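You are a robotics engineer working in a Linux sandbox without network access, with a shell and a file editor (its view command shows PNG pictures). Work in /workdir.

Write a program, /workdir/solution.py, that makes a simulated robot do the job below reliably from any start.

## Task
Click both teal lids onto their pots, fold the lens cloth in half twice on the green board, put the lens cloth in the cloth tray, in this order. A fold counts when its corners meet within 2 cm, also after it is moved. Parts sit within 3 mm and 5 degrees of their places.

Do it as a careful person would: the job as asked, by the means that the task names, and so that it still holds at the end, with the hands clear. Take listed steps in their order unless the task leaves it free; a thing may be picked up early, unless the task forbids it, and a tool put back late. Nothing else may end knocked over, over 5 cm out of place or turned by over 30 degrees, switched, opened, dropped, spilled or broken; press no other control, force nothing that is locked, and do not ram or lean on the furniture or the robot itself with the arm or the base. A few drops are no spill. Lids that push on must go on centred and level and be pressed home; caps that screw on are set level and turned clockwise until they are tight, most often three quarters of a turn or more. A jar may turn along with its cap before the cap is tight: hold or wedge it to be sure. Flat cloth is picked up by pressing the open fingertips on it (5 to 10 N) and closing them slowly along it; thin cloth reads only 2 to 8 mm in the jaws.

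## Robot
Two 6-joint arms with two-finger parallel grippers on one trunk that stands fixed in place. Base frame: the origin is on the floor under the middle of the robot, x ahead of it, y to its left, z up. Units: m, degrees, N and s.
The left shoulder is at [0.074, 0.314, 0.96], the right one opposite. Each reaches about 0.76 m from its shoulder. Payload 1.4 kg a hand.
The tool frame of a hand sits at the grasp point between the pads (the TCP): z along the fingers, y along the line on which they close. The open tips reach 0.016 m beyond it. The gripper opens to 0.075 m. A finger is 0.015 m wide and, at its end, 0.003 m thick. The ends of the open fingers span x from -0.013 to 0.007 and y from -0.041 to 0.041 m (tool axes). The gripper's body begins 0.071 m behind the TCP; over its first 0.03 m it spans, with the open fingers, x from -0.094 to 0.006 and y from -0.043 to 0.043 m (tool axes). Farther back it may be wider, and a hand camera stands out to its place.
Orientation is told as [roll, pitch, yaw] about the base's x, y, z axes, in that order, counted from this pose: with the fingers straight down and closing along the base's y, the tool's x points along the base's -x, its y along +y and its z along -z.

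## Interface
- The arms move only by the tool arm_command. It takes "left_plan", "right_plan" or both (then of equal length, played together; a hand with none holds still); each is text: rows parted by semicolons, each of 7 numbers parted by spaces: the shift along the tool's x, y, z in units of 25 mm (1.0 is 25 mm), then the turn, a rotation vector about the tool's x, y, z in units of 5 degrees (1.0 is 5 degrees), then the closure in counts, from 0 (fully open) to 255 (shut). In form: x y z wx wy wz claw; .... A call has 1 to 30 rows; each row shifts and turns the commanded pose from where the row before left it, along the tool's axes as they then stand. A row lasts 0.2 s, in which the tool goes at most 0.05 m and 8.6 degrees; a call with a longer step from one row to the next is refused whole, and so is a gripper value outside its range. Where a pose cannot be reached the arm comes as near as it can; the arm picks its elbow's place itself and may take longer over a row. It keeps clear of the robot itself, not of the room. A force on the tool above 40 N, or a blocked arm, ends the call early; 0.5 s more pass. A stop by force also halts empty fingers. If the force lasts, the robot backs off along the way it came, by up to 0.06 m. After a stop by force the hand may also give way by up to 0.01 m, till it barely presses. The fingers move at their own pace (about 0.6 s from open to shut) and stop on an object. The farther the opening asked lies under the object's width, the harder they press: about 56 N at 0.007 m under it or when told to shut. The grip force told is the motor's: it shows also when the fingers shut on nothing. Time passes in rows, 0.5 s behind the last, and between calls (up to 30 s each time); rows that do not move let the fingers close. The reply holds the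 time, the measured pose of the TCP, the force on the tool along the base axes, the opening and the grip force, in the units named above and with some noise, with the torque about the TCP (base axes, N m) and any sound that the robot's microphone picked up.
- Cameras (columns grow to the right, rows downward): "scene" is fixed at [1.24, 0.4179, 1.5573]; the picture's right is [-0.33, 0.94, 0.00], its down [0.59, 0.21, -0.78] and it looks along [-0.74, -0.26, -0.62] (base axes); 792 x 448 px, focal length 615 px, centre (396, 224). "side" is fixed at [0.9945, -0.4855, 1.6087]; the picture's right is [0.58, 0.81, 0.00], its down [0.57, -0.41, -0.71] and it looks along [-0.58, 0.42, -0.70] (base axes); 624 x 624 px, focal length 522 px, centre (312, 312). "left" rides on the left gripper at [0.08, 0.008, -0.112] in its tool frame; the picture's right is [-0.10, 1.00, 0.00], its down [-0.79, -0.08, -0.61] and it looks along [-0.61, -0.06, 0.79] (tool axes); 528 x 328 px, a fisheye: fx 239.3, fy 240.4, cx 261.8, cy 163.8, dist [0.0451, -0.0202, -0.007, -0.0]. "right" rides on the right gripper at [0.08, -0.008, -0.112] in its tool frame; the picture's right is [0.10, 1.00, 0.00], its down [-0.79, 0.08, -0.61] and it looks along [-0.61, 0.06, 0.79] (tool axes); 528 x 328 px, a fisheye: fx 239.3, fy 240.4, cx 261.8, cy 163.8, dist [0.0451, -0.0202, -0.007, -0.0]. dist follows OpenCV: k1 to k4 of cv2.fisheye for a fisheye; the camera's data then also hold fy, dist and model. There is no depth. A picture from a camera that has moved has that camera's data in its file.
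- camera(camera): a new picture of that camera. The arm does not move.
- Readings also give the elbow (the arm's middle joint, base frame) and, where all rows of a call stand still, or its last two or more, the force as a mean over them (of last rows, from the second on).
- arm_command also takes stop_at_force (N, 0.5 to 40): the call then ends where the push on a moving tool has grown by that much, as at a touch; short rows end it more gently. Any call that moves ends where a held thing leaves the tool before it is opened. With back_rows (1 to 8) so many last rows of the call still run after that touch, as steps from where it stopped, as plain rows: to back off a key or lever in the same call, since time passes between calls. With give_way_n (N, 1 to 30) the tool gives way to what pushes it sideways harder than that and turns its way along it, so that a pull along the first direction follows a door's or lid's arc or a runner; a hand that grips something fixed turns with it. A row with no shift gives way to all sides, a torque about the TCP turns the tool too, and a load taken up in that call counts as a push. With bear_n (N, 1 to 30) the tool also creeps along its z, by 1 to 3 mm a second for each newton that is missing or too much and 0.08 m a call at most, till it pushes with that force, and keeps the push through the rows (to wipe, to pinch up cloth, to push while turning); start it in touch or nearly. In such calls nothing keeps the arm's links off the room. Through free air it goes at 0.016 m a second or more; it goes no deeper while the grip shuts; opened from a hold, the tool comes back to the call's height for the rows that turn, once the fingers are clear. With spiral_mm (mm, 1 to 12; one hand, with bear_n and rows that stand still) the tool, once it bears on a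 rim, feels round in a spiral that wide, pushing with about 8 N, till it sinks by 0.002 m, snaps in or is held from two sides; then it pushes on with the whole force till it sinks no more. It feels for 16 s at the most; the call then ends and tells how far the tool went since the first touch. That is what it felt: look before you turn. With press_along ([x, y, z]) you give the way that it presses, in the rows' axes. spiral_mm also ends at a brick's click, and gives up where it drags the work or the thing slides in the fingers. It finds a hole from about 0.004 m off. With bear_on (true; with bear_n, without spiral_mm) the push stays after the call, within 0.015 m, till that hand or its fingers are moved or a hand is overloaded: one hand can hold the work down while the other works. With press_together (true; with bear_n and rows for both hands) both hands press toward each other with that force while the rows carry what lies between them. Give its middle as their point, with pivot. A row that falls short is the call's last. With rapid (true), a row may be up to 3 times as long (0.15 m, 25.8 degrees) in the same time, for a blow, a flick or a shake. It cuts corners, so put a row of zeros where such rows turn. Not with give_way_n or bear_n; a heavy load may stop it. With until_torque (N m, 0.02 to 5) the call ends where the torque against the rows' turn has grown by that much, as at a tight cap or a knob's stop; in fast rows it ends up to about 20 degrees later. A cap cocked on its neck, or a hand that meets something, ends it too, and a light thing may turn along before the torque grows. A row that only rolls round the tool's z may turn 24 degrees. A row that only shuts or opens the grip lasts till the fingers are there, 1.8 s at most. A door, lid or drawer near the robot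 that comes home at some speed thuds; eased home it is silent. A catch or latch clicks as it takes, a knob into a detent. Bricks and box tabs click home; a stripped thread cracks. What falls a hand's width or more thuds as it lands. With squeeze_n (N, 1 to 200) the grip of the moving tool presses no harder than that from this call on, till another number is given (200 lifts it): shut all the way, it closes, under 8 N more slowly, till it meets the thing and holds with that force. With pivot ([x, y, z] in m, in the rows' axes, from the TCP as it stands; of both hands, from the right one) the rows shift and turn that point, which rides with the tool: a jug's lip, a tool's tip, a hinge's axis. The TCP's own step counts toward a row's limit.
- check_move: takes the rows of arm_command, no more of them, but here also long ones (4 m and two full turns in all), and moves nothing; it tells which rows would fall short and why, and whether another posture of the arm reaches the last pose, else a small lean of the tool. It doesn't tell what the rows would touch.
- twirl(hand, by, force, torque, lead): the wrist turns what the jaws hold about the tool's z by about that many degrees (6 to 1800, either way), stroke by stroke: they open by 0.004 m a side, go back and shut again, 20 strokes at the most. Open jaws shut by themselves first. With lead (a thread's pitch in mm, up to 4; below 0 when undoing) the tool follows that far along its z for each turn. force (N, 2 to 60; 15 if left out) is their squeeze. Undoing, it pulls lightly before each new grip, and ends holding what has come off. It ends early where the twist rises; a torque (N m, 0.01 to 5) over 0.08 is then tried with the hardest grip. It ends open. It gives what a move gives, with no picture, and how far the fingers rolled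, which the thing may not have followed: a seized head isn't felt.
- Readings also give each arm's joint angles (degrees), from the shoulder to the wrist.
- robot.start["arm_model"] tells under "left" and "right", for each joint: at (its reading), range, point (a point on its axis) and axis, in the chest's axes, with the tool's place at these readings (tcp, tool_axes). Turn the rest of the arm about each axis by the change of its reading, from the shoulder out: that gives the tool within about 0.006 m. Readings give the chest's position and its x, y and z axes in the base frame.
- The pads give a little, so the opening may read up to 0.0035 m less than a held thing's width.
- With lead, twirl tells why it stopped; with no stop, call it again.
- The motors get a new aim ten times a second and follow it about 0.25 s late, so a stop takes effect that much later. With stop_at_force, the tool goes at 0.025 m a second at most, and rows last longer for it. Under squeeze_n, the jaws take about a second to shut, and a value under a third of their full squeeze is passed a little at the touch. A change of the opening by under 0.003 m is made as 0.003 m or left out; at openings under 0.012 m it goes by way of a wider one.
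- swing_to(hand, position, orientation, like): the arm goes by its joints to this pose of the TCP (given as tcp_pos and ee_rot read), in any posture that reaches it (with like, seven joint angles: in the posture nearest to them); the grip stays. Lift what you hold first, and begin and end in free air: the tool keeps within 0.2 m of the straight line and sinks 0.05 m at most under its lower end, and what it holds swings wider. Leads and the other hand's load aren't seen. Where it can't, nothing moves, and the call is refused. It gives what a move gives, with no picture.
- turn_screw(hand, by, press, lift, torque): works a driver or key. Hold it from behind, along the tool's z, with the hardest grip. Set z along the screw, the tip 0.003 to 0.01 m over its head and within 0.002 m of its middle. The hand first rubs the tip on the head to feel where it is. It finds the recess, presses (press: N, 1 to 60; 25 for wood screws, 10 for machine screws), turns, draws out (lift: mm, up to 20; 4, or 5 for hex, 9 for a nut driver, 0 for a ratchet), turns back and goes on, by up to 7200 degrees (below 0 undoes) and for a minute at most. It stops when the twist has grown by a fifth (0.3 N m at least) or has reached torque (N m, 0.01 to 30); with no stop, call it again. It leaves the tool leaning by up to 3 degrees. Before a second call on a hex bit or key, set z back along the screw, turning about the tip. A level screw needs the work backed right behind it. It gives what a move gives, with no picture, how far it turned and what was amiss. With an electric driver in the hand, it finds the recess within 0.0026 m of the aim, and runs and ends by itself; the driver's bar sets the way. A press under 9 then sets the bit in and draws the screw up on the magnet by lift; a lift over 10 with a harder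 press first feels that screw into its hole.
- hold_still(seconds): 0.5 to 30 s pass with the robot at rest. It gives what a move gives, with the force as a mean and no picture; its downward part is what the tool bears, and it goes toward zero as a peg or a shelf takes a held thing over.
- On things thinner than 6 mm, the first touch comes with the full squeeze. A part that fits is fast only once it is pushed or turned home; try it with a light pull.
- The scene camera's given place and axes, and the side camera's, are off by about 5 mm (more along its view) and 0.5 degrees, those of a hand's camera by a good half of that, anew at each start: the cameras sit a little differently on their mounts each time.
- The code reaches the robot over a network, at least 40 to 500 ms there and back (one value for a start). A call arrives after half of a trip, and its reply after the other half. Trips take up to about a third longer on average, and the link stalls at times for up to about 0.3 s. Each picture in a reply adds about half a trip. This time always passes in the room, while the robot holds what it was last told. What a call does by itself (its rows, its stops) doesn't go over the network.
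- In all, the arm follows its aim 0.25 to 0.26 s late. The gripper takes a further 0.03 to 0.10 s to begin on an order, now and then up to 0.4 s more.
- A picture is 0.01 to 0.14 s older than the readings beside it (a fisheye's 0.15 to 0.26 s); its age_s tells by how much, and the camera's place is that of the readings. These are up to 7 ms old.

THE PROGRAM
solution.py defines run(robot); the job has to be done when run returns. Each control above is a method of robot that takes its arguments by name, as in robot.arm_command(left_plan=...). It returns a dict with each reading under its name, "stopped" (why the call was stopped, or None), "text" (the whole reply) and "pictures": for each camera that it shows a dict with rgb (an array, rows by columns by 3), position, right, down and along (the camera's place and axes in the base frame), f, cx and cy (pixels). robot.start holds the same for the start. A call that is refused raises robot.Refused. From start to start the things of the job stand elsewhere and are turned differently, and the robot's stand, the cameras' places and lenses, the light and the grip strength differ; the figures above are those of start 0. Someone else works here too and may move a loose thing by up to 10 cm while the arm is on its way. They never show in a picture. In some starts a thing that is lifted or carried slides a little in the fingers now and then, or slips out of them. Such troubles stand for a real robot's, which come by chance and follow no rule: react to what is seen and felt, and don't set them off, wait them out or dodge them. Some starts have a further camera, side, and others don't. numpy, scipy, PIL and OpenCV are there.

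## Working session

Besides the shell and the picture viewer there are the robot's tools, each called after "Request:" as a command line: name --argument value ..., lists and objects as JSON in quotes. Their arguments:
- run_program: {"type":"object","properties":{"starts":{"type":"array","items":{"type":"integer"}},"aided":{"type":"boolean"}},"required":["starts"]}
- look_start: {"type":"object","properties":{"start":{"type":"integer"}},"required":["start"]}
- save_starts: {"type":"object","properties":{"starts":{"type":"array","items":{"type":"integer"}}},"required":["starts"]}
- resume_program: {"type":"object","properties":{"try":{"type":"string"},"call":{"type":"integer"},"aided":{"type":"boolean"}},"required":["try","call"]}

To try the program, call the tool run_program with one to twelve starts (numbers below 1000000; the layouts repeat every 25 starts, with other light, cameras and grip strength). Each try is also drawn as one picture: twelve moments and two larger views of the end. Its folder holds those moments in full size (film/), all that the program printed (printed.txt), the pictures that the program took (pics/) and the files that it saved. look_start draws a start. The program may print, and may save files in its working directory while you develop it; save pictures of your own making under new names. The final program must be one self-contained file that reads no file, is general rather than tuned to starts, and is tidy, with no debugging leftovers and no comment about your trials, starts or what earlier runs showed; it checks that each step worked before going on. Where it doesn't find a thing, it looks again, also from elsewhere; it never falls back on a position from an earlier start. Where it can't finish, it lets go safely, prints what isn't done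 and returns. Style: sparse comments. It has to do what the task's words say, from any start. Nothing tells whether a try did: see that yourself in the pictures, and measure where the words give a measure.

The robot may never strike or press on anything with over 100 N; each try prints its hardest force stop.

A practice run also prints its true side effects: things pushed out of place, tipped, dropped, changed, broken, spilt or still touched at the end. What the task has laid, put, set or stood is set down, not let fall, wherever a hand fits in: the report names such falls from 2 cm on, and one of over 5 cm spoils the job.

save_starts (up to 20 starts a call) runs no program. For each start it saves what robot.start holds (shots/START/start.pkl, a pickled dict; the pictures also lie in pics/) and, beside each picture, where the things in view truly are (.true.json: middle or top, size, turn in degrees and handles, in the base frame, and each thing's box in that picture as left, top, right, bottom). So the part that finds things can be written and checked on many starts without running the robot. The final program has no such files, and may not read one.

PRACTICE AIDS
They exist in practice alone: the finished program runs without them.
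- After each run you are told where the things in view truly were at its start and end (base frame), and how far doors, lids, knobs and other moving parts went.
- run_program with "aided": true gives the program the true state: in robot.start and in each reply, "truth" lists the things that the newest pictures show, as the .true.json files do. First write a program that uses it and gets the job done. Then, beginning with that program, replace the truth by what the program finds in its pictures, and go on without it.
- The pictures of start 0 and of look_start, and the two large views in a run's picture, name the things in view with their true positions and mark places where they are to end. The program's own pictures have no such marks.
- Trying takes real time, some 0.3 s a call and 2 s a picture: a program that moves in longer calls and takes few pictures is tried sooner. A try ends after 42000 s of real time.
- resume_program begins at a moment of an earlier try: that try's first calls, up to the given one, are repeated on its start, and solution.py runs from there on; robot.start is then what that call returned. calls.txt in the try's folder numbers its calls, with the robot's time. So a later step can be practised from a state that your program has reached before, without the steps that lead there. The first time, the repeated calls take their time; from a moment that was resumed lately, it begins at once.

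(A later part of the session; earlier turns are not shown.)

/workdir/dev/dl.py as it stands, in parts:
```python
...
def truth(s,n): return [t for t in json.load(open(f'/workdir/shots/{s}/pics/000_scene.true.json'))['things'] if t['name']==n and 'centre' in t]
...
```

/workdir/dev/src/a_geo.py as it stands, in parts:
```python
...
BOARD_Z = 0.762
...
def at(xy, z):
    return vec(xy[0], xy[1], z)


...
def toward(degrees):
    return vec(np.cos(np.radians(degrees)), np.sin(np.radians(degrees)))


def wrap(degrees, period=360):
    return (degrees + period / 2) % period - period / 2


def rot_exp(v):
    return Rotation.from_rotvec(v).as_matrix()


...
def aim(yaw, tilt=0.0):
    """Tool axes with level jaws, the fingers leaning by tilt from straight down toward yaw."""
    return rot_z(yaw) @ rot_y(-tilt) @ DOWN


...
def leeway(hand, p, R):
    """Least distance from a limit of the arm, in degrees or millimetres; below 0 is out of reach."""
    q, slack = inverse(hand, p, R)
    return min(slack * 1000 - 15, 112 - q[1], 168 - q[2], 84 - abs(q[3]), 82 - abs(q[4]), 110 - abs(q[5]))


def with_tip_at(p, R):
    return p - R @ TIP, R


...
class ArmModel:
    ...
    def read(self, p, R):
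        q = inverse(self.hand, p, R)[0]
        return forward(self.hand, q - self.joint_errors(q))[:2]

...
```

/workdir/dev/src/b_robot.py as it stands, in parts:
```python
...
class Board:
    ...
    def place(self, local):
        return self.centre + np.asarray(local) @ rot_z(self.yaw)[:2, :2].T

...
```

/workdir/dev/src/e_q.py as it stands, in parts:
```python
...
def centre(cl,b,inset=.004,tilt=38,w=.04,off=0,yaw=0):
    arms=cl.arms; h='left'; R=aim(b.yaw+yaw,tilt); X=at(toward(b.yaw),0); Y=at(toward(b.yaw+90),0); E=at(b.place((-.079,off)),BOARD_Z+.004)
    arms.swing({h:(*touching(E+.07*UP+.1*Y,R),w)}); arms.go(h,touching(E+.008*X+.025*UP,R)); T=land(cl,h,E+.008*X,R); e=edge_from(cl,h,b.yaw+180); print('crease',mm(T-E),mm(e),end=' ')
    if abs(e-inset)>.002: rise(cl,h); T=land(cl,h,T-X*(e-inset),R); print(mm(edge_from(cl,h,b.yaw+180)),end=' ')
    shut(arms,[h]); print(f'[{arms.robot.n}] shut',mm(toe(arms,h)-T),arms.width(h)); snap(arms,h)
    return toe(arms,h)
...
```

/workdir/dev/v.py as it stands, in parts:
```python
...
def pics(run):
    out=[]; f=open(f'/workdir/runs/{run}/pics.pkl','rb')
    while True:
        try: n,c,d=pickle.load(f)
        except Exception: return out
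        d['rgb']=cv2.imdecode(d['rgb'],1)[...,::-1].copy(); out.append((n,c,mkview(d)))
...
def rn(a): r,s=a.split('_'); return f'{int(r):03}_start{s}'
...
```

View /workdir/start0/pics/000_scene.png

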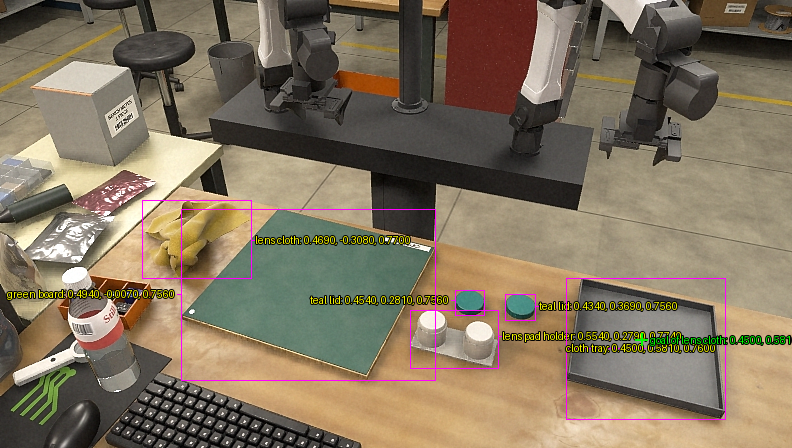

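```bash
cd /workdir/dev; python3 - <<'E'
import subprocess,os
exec(open('v.py').read().split("if __name__")[0])
for r,n in (('130_0',168),('130_3',158),('130_15',151),('130_20',146),('130_12',154)):
    print(r,[(p[0],p[1]) for p in pics(rn(r)) if n-3<=p[0]<=n+14])
E
W=.36 PX=330 python3 v.py crop 5 330 130_0:168 130_3:158 130_15:151 130_20:146 130_12:154 130_0:171 130_3:161 130_15:154 130_20:149 130_12:157  130_0:179 130_3:168 130_15:162 130_20:157 130_12:165
```

```text
130_0 [(168, 'left'), (171, 'left'), (179, 'scene'), (182, 'scene')]
130_3 [(158, 'left'), (161, 'left'), (168, 'scene'), (170, 'scene'), (172, 'scene')]
130_15 [(151, 'left'), (154, 'left'), (162, 'scene'), (165, 'scene')]
130_20 [(146, 'left'), (149, 'left'), (157, 'scene')]
130_12 [(154, 'left'), (157, 'left'), (165, 'scene'), (168, 'scene')]
```

View /workdir/dev/s1.png

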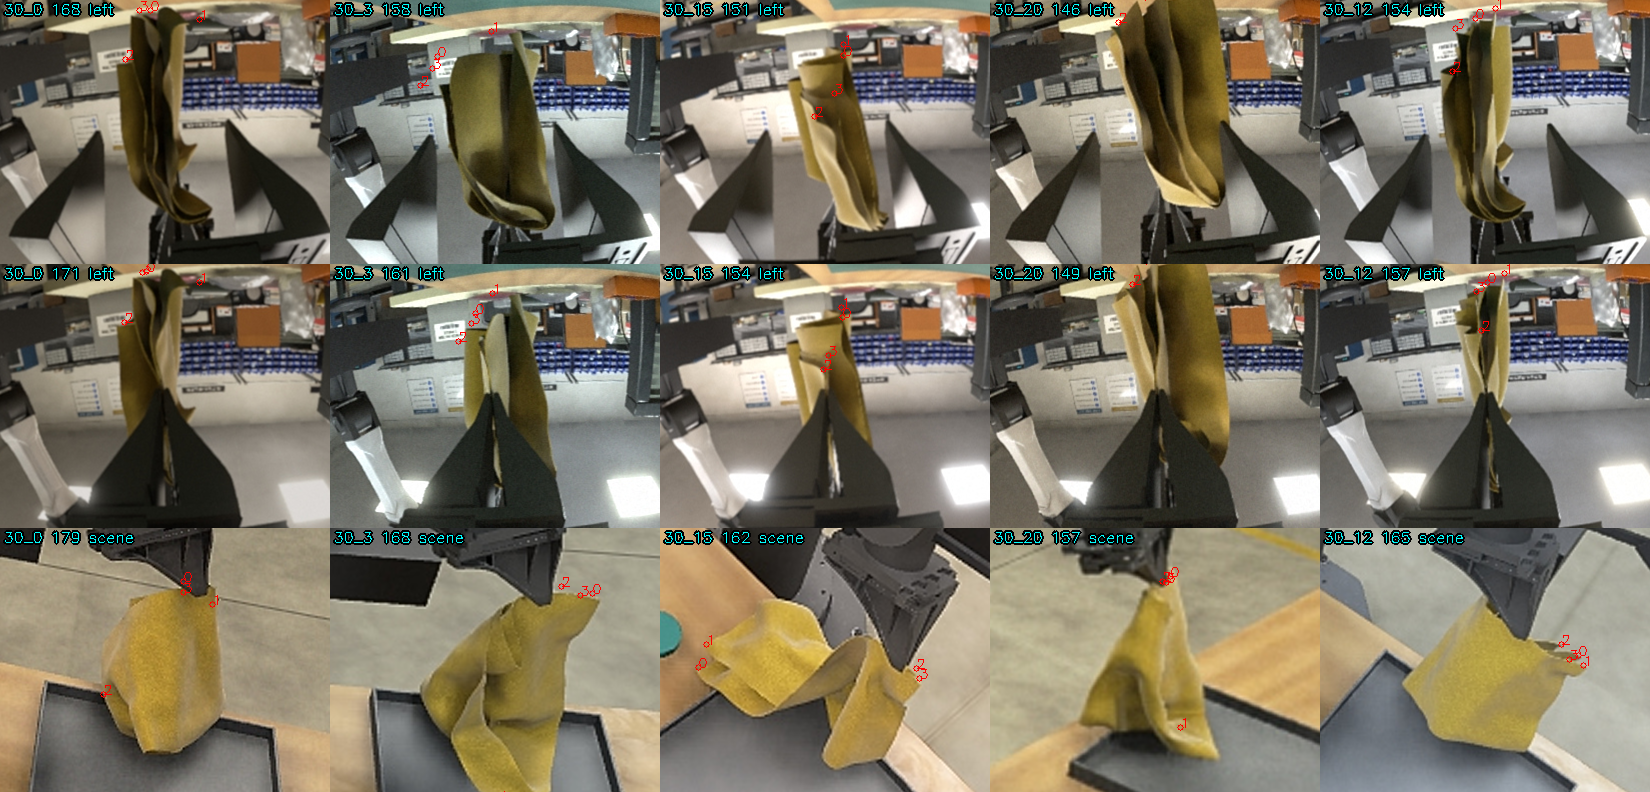

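```bash
cd /workdir/dev; for r in 117 118 119 120 121 122 123 124; do echo "== $r $(grep -h 'arms,board=begin' /workdir/runs/${r}_start24/*.py 2>/dev/null | sed 's/.*Cloth(arms,board); //' | cut -c1-200)"; sed -e 's/ wx\[[^]]*\] wy\[[^]]*\]//' -e 's/^\[\([0-9]*\)\] t[0-9]* */\1 /' -e 's/ \[\[.*\]\]//' -e 's/ tip.*//' /workdir/runs/${r}_start24/notes.txt | cut -c1-90 | tr '\n' ';' | cut -c1-600; echo; done;  W=.34 PX=330 python3 v.py crop 8 220 120_24:0-400 121_24:0-400
```

```text
== 117 xfer(cl,"left",180,inner=.05,along=.02,end=(-.14,.05),yaw=-90,run=.2,roll=0,stack=.002,force=9,gap=.006)
4 quarter box[161, 163] at[-54, 44] yaw0 rag3 GAP 6 rel[[0,-3],[-2,2],[2,3],[1,-1]] open 0;32 scoop [[-1,-7,13],(0,13,0.0475),(0,13,0.0374),(0,13,0.0304),(0,13,0.0203),(1,13,0.0132);35 scooped GAP 8 l:w0.0044;37 lift GAP 10 l:w0.0042;39 hang GAP 42 l:w0.0042;42 half GAP 33 l:w0.0042;44 laid GAP 30 l:w0.0043;45 open GAP 30 l:w0.0143;49 done GAP 30;53 quarter box[164, 153] at[-84, 80] yaw-8 rag6 GAP 30 rel[[-4,5],[-9,9],[2,-1],[11,-13]] ;

== 118 K=dict(stack=0,force=10,gap=.007); trials(cl,[("left",0,-90,.03,K),("right",90,0,-.03,K),("left",90,-15,-.02,K),("left",0,-75,.03,K)])

== 119 K=dict(stack=0,force=10,gap=.007); trials(cl,[("left",90,0,-.025,K),("right",90,0,-.03,K),("left",90,-15,-.0,K),("left",90,0,-.04,dict(stack=-.003,force=10,gap=.007))])
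18 scoop [[7,-1,13],(-1,13,0.0484),(-1,13,0.0394),(0,13,0.0295),(1,13,0.0199),(2,14,0.0126;19 left 90 -0.025 {'stack': 0, 'force': 10, 'gap': 0.007} tilt-36 GAP 54 l:w0.0031;23 lift GAP 86 l:w0.0031;29 down GAP 33;47 scoop [[11,-1,6],(0,6,0.0478),(0,6,0.0377),(0,6,0.0304),(1,6,0.0212),(6,6,0.0125),(5,6,;48 right 90 -0.03 {'stack': 0, 'force': 10, 'gap': 0.007} tilt-14 GAP 35 r:w0.0036;52 lift GAP 66 r:w0.0036;58 down GAP 34;76 scoop [[6,-4,12],(0,12,0.0461),(-1,12,0.0388),(0,12,0.0286),(-1,13,0.0216),(2,13,0.0125;77 left 90 -0.0 {'stack': 0, 'force': 10, 'gap': 0.007} tilt-26 GAP 29 l:w0.0041;

== 120 xfer(cl,"left",180,inner=.05,along=-.02,end=(-.14,.07),yaw=-90,run=.2,roll=0,stack=.002,force=9,gap=.006,pics=False)
4 quarter box[161, 163] at[-53, 45] yaw-0 rag2 GAP 6 rel[[0,-3],[-2,2],[2,3],[1,-1]] open ;18 scoop [[0,-8,13],(1,12,0.0475),(1,12,0.0374),(1,13,0.0304),(1,13,0.0202),(2,13,0.0125),;21 scooped GAP 8 l:w0.0026;22 STOP stopped in row 7 (left hand): the arm was blocked; the commanded pose is now the m;23 lift GAP 20 l:w0.0026;25 hang GAP 63 l:w0.0025;28 half GAP 19 l:w0.0025;29 STOP stopped in row 7 (left hand): the arm was blocked; the commanded pose is now the m;30 laid GAP 39 l:w0.0025;31 open GAP 39 l:w0.0145;35 done GAP 38;39 quarter box[139, 124] at[-69, 104] yaw0 rag10 GAP 38 rel[[-2,5],[-

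== 121 xfer(cl,"left",180,inner=.05,along=-.05,end=(-.14,.1),yaw=-90,run=.2,roll=0,stack=.002,force=9,gap=.006,pics=False)
4 quarter box[161, 163] at[-54, 45] yaw-0 rag2 GAP 6 rel[[0,-3],[-2,2],[2,3],[1,-1]] open ;18 scoop [[0,-8,12],(1,12,0.0476),(1,12,0.0374),(0,12,0.0306),(0,12,0.0205),(2,13,0.0121),;21 scooped GAP 6 l:w0.0036;23 lift GAP 9 l:w0.0034;25 hang GAP 42 l:w0.0035;28 half GAP 46 l:w0.0034;30 laid GAP 15 l:w0.0035;31 open GAP 15 l:w0.0142;35 done GAP 17;39 quarter box[158, 114] at[-68, 86] yaw1 rag10 GAP 17 rel[[5,5],[-4,6],[-2,0],[1,-10]] op;

== 122 sweep(cl,"right",along=.03,roll=13,w=.075,force=6,gap=.002,n=6); lifted(cl,"right")
4 quarter box[161, 162] at[-55, 45] yaw0 rag2 GAP 6 rel[[0,-3],[-2,2],[2,3],[1,-1]] open 0;34 closed [-12,[2,3,75],[-1,3,65],[-6,4,55],[-11,3,43],[-15,4,33],[-20,4,23],[-26,4,14],[-;38 lift GAP 65 r:w0.0107;

== 123 totray2(cl,along=.02)
6 quarter box[162, 163] at[-54, 45] yaw-0 rag2 GAP 6 rel[[0,-3],[-2,2],[2,3],[1,-1]] open ;13 gap 8 [-8, -8, -8, -8, -8, -8] [1, -2, 7];21 gap 6 [-6, -6, -6, -6, -6, -6] [-3, 1, 7];29 gap 1 [-1, -1, -1, -1, -1, -1] [-1, 1, 7];51 closed l:w0.0043;53 lift GAP 53 l:w0.0043;55 hang GAP 54 l:w0.0043;58 half GAP 56 l:w0.0042;60 laid GAP 47 l:w0.0041;62 open GAP 43 l:w0.0163;65 done GAP 26;69 quarter box[157, 179] at[-82, 555] yaw-14 rag10 GAP 26 rel[[9,3],[4,7],[-3,5],[-10,-14];

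== 124 layin(cl,roll=0,z=.018,shift=.03)
5 laid GAP 60 l:w0.0042;8 ajar GAP 37 l:w0.0202;12 open GAP 30 l:w0.0749;15 done GAP 30;19 quarter box[156, 184] at[-101, 560] yaw-5 rag8 GAP 30 rel[[9,-13],[-1,4],[-6,5],[-3,4]];
```

View /workdir/dev/s1.png

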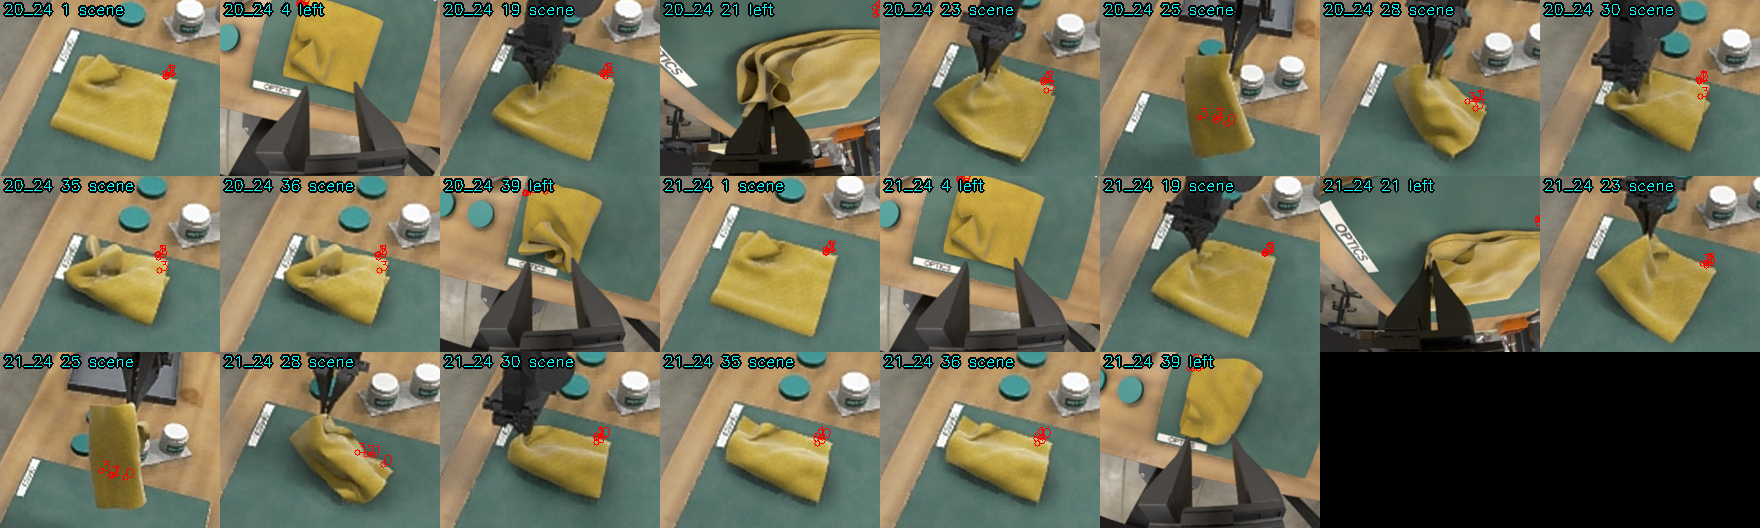

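```bash
cd /workdir/dev; sed -n 1,150p src/a_geo.py | grep -v '^$' | sed -n 12,130p; cat dl.py | head -20
```

```text
TABLE_Z = 0.750
BOARD_Z = 0.762
BOARD_HALF = np.array([0.17, 0.18])
# The arm's geometry; the fingertips are given in the tool frame.
BASE = {"left": np.array([0.06, 0.3, 0.96]), "right": np.array([0.06, -0.3, 0.96])}
SHOULDER, UPPER_ARM, FOREARM, WRIST, ELBOW_ZERO = 0.02, 0.264, 0.2522, 0.074, 13.77
TOOL = np.array([0.044, 0.0, 0.1667])
TIP = np.array([-0.003, 0.0, 0.016])
FULL_WIDTH = 0.075
STIFFNESS = np.array([80, 80, 80, 10, 10, 10])  # N m a radian
UP = np.array([0.0, 0.0, 1.0])
DOWN = np.diag([-1.0, 1.0, -1.0])
class Trouble(Exception):
    """A step could not be done."""
# ---------------------------------------------------------------- geometry
def vec(*values):
    return np.array(values, float)
def norm(v):
    return np.linalg.norm(v, axis=-1)
def unit(v):
    v = np.asarray(v, float)
    return v / (norm(v)[..., None] + 1e-12)
def at(xy, z):
    return vec(xy[0], xy[1], z)
def across(v):
    return vec(-v[1], v[0])
def bearing(v):
    return np.degrees(np.arctan2(v[1], v[0]))
def toward(degrees):
    return vec(np.cos(np.radians(degrees)), np.sin(np.radians(degrees)))
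def wrap(degrees, period=360):
    return (degrees + period / 2) % period - period / 2
def rot_exp(v):
    return Rotation.from_rotvec(v).as_matrix()
def rot_log(R):
    return Rotation.from_matrix(R).as_rotvec()
def rot_x(degrees):
    c, s = toward(degrees)
    return np.array([[1, 0, 0], [0, c, -s], [0, s, c]])
def rot_y(degrees):
    c, s = toward(degrees)
    return np.array([[c, 0, s], [0, 1, 0], [-s, 0, c]])
def rot_z(degrees):
    c, s = toward(degrees)
    return np.array([[c, -s, 0], [s, c, 0], [0, 0, 1]])
def nearest_rotation(M):
    u, _, v = np.linalg.svd(np.asarray(M, float))
    return u @ v
def aim(yaw, tilt=0.0):
    """Tool axes with level jaws, the fingers leaning by tilt from straight down toward yaw."""
    return rot_z(yaw) @ rot_y(-tilt) @ DOWN
def heading(hand, p):
    return bearing(np.asarray(p)[:2] - BASE[hand][:2])
def forward(hand, q):
    """TCP pose for the joints (heading, shoulder, elbow, pitch, side, roll), and the links' ends."""
    joints = [vec(SHOULDER, 0, 0)]
    for length, angle in ((UPPER_ARM, q[1]), (FOREARM, q[1] + q[2] - ELBOW_ZERO), (WRIST, q[1] + q[2] + q[3])):
        c, s = toward(angle)
        joints.append(joints[-1] + length * vec(s, 0, c))
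    turn = rot_z(q[0])
    joints = BASE[hand] + np.array(joints) @ turn.T
    R = turn @ rot_y(q[1] + q[2] + q[3] - 180) @ rot_x(q[4]) @ rot_z(-q[5]) @ DOWN
    return joints[-1] + R @ TOOL, R, joints
def inverse(hand, p, R):
    """Joints for a TCP pose, and how much farther the arm could stretch."""
    w = p - R @ TOOL - BASE[hand]
    turn = np.arctan2(w[1], w[0])
    out, side = vec(np.cos(turn), np.sin(turn), 0), vec(-np.sin(turn), np.cos(turn), 0)
    pitch = np.arctan2(R[:, 2] @ out, R[2, 2]) % (2 * np.pi)
    lean = np.arcsin(np.clip(R[:, 2] @ side, -1, 1))
    r, u = w @ out - SHOULDER - WRIST * np.sin(pitch), w[2] - WRIST * np.cos(pitch)
    span = np.hypot(r, u)
    bend = np.arccos(np.clip((span ** 2 - UPPER_ARM ** 2 - FOREARM ** 2) / (2 * UPPER_ARM * FOREARM), -1, 1))
    shoulder = np.arctan2(r, u) - np.arctan2(FOREARM * np.sin(bend), UPPER_ARM + FOREARM * np.cos(bend))
    axis = UP * np.sin(pitch) - out * np.cos(pitch)
    roll = np.arctan2(R[:, 1] @ axis, -R[:, 0] @ axis)
    q = np.degrees([turn, shoulder, bend, pitch - shoulder - bend, lean, roll])
    return q + vec(0, 0, ELBOW_ZERO, -ELBOW_ZERO, 0, 0), UPPER_ARM + FOREARM - span
def leeway(hand, p, R):
    """Least distance from a limit of the arm, in degrees or millimetres; below 0 is out of reach."""
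    q, slack = inverse(hand, p, R)
    return min(slack * 1000 - 15, 112 - q[1], 168 - q[2], 84 - abs(q[3]), 82 - abs(q[4]), 110 - abs(q[5]))
def with_tip_at(p, R):
    return p - R @ TIP, R
def pushing(hand, p, R, force):
    """The pose to ask of the soft joints so that fingertips resting in this pose push with that force."""
    if not np.any(force):
        return p, R
    q = inverse(hand, p, R)[0]
import json,glob,os,pickle,sys
for _f in os.environ.get('MODS','a_geo b_robot').split(): exec(open(f'/workdir/dev/src/{_f}.py').read())
np.set_printoptions(suppress=True,linewidth=200)
def loadpic(f):
    d=json.load(open(f[:-4]+'.json')); d['rgb']=cv2.imread(f)[...,::-1].copy(); return d
def start(s): return pickle.load(open(f'/workdir/shots/{s}/start.pkl','rb'))
def truth(s,n): return [t for t in json.load(open(f'/workdir/shots/{s}/pics/000_scene.true.json'))['things'] if t['name']==n and 'centre' in t]
def mkview(d):
    v=View.__new__(View); v.__dict__.update(d); return v
def snaps(run): return [(n,c,mkview(d)) for n,c,d in pickle.load(open(f'/workdir/runs/{run}/snaps.pkl','rb'))]
def grid(ims,cols,out):
    h=max(i.shape[0] for i in ims); w=max(i.shape[1] for i in ims); rows=(len(ims)+cols-1)//cols
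    S=np.zeros((rows*h,cols*w,3),np.uint8)
    for k,i in enumerate(ims): S[k//cols*h:k//cols*h+i.shape[0],k%cols*w:k%cols*w+i.shape[1]]=i
    cv2.imwrite(out,S[...,::-1])
def label(im,t):
    im=np.ascontiguousarray(im).copy(); cv2.putText(im,str(t),(3,14),0,0.5,(0,0,0),3); cv2.putText(im,str(t),(3,14),0,0.5,(0,255,255),1); return im
def mm(v): return np.round(np.asarray(v)*1000).astype(int).tolist()
class Replay:
    def __init__(s,run,st):
```

```bash
cd /workdir/dev; cat > t55.py <<'E'
import os; os.environ['MODS']='a_geo b_robot c_lids d_see f_cloth'
exec(open('dl.py').read())
def rol(p,yaw,roll,t): return with_tip_at(p, rot_exp(-np.radians(roll)*at(toward(yaw),0))@aim(yaw,t))
def least(p,yaw,roll,t0=0):
    for t in np.arange(t0,70,2.5):
        if leeway('left',*rol(p,yaw,roll,t))>2: return int(t)
    return -1
for s in (17,21,24,7,13,15,11,9,22,23,19,2,10,0,3):
    b=truth(s,'green board')[0]; B=Board(b['centre'][:2],wrap(b['yaw'],90)); x=max(.375-B.centre[0],-.14)+.065
    P=lambda y,z:at(B.place((x,y)),BOARD_Z+z)
    print(s,'land',[least(P(.05,.018),B.yaw,r) for r in(-45,-30,-15,0,15)],'top',[least(P(.19,.138),B.yaw,r) for r in(0,15)],'mid',[least(P(.11,.08),B.yaw,r) for r in(-15,0)],'edge',[least(P(.2,-.005),B.yaw,r,20) for r in(45,35)],'draw',[least(P(.31,.1),B.yaw,r,20) for r in(45,)], 'dir',rol(P(0,0),0,45,0)[1][:,2].round(2))
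E
python3 t55.py
```

```text
17 land [-1, 62, 55, 42, 30] top [25, 17] mid [42, 32] edge [20, 20] draw [20] dir [ 0.   -0.71 -0.71]
21 land [67, 60, 50, 35, 20] top [17, 10] mid [37, 25] edge [20, 20] draw [20] dir [ 0.   -0.71 -0.71]
24 land [-1, 65, 52, 35, 17] top [12, 2] mid [37, 22] edge [20, 20] draw [20] dir [ 0.   -0.71 -0.71]
7 land [62, 55, 42, 30, 17] top [17, 10] mid [35, 22] edge [20, 20] draw [20] dir [ 0.   -0.71 -0.71]
13 land [60, 52, 40, 25, 10] top [10, 2] mid [27, 17] edge [20, 20] draw [20] dir [ 0.   -0.71 -0.71]
15 land [60, 52, 40, 27, 12] top [12, 5] mid [30, 20] edge [20, 20] draw [20] dir [ 0.   -0.71 -0.71]
11 land [62, 55, 40, 25, 10] top [10, 0] mid [30, 17] edge [20, 20] draw [20] dir [ 0.   -0.71 -0.71]
9 land [57, 47, 35, 20, 5] top [5, 0] mid [25, 12] edge [20, 20] draw [20] dir [ 0.   -0.71 -0.71]
22 land [62, 55, 40, 20, 5] top [5, 0] mid [27, 12] edge [20, 20] draw [20] dir [ 0.   -0.71 -0.71]
23 land [60, 50, 35, 20, 5] top [5, 0] mid [25, 10] edge [20, 20] draw [20] dir [ 0.   -0.71 -0.71]
19 land [55, 45, 32, 17, 5] top [7, 0] mid [22, 12] edge [20, 20] draw [20] dir [ 0.   -0.71 -0.71]
2 land [22, 12, 2, 0, 0] top [0, 0] mid [0, 0] edge [20, 20] draw [20] dir [ 0.   -0.71 -0.71]
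10 land [17, 7, 0, 0, 0] top [0, 0] mid [0, 0] edge [20, 20] draw [20] dir [ 0.   -0.71 -0.71]
0 land [30, 17, 5, 0, 0] top [0, 0] mid [2, 0] edge [20, 20] draw [20] dir [ 0.   -0.71 -0.71]
3 land [47, 37, 22, 7, 0] top [0, 0] mid [12, 2] edge [20, 20] draw [20] dir [ 0.   -0.71 -0.71]
```

```bash
cd /workdir/dev; cp src/f_cloth.py src/f_old7.py; grep -n "def overhead" -A14 src/c_lids.py; grep -n "def search" -A14 src/c_lids.py; grep -n "def find_tray" -A32 src/c_lids.py; grep -n "LEFT_PLACES =" src/*.py | head -1; cat r.sh; cat sub.py
```

```text
123:def overhead(arms, hand, target, height):
124-    """A pose in reach from which the hand's camera sees target from as straight above as it can."""
125-    shift, turn = arms.models[hand].camera_mount()
126-    now, clear = inverse(hand, *arms.aimed(hand))[0], unit(vec(0, -0.38, 1))
127-    own = np.c_[vec(1, 0, 0), np.cross(clear, vec(1, 0, 0)), clear]
128-    for back in np.arange(0, 0.5, 0.03):
129-        eye = target + at(-back * toward(heading(hand, target)), height)
130-        along, poses = unit(target - eye), []
131-        for yaw in range(-180, 180, 15):
132-            right = unit(np.cross(at(toward(yaw), 0), along))
133-            R = np.c_[right, np.cross(along, right), along] @ own.T @ turn.T
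134-            if leeway(hand, eye - R @ shift, R) > 2:
135-                poses.append((eye - R @ shift, R))
136-        if poses:
137-            return min(poses, key=lambda pose: np.abs(inverse(hand, *pose)[0] - now).max())
144:def search(arms, hand, places, finder, what):
145-    for view in views(arms, hand, places):
146-        found = finder(view)
147-        if found is not None:
148-            return found
149-    raise Trouble(what + " could not be found")
150-
151-
152-# ---------------------------------------------------------------- putting the lids on
153-
154-class Lids:
155-    """Takes each lid with the left hand, leaning as far as its pot's distance asks, and presses it home."""
156-
157-    hand = "left"
158-    OPEN = 0.068
26:def find_tray(view):
27-    """The square that is grey within and wood without."""
28-    image, seen = BENCH.draw(view, view.smooth(), 0.76)
29-    grey, offsets = np.clip(hues(image)[1], -0.35, 0.0) * seen, stencil(BENCH, 0.2)
30-    best, tray = 0.12, None
31-    for yaw in range(-45, 45, 3):
32-        beyond = Tray((0, 0), yaw).beyond(offsets)
33-        bands = [((low < beyond) & (beyond < high)) * 1.0 for low, high in ((-0.025, 0), (0, 0.02))]
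34-        shares = [mean_under(seen, band) for band in bands]
35-        inner, outer = (mean_under(grey, band) / (share + 0.05) for band, share in zip(bands, shares))
36-        score = (inner - outer) * (np.minimum(*shares) > 0.5) * (inner > -0.15) * (BENCH.xy[..., 1] > 0.15)
37-        if score.max() > best:
38-            best, tray = score.max(), Tray(BENCH.xy.reshape(-1, 2)[score.argmax()], yaw)
39-    return tray
40-
41-
42-def round_tops(view, z, radius, coloured):
43-    """Middles of the plain round tops of that size and colour at height z, the clearest first."""
44-    image, seen = LEFT_SIDE.draw(view, view.smooth(), z)
45-    offsets = stencil(LEFT_SIDE, radius + 0.006)
46-    ring = np.exp(-((norm(offsets) - radius) / LEFT_SIDE.cell) ** 2)
47-    core = (norm(offsets) < radius - 0.005) * 1.0
48-    gx, gy = (cv2.Sobel(np.log(image + 6), -1, *order) / 8 * seen[..., None] for order in ((1, 0), (0, 1)))
49-    xx, xy, yy = ((a * b).sum(-1) for a, b in ((gx, gx), (gx, gy), (gy, gy)))
50-    energy = xx + yy + 0.003
51-    nx, ny = unit(offsets).transpose(2, 0, 1)
52-    edges = mean_under((xx - yy) / energy, ring * (nx * nx - ny * ny)) + mean_under(2 * xy / energy, ring * nx * ny)
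53-    score = (edges * 2 / np.pi - mean_under(1 - 0.003 / energy, core)) * seen * coloured(*hues(mean_under(image, core)))
54-    tops = (score == ndimage.maximum_filter(score, 19)) & (score > 0.34)
55-    return list(LEFT_SIDE.xy[tops][np.argsort(-score[tops])])
56-
57-
58-def lids_in(view, z=LOOSE_Z):
src/c_lids.py:141:LEFT_PLACES = [(0.47, 0.2), (0.42, 0.35), (0.45, 0.05), (0.6, 0.25), (0.47, 0.5)]
#!/bin/bash
# r.sh [cols size range]: notes of the newest run, and its pictures
cd /workdir/dev; r=$(ls -t ../runs | head -1); echo $r; cut -c1-${C:-230} ../runs/$r/notes.txt | tail -${N:-30}
[ -n "$1" ] && W=${W:-.36} PX=${PX:-300} python3 v.py ${M:-crop} $1 $2 ${r%%_*}_$(echo $r | sed 's/.*start//'):${3:-0-2000}; true
def sub(f,a,b,n=1):
    f='/workdir/dev/src/'+f; s=open(f).read(); assert a in s,(f,a); open(f,'w').write(s.replace(a,b) if n==0 else s.replace(a,b,n))
```

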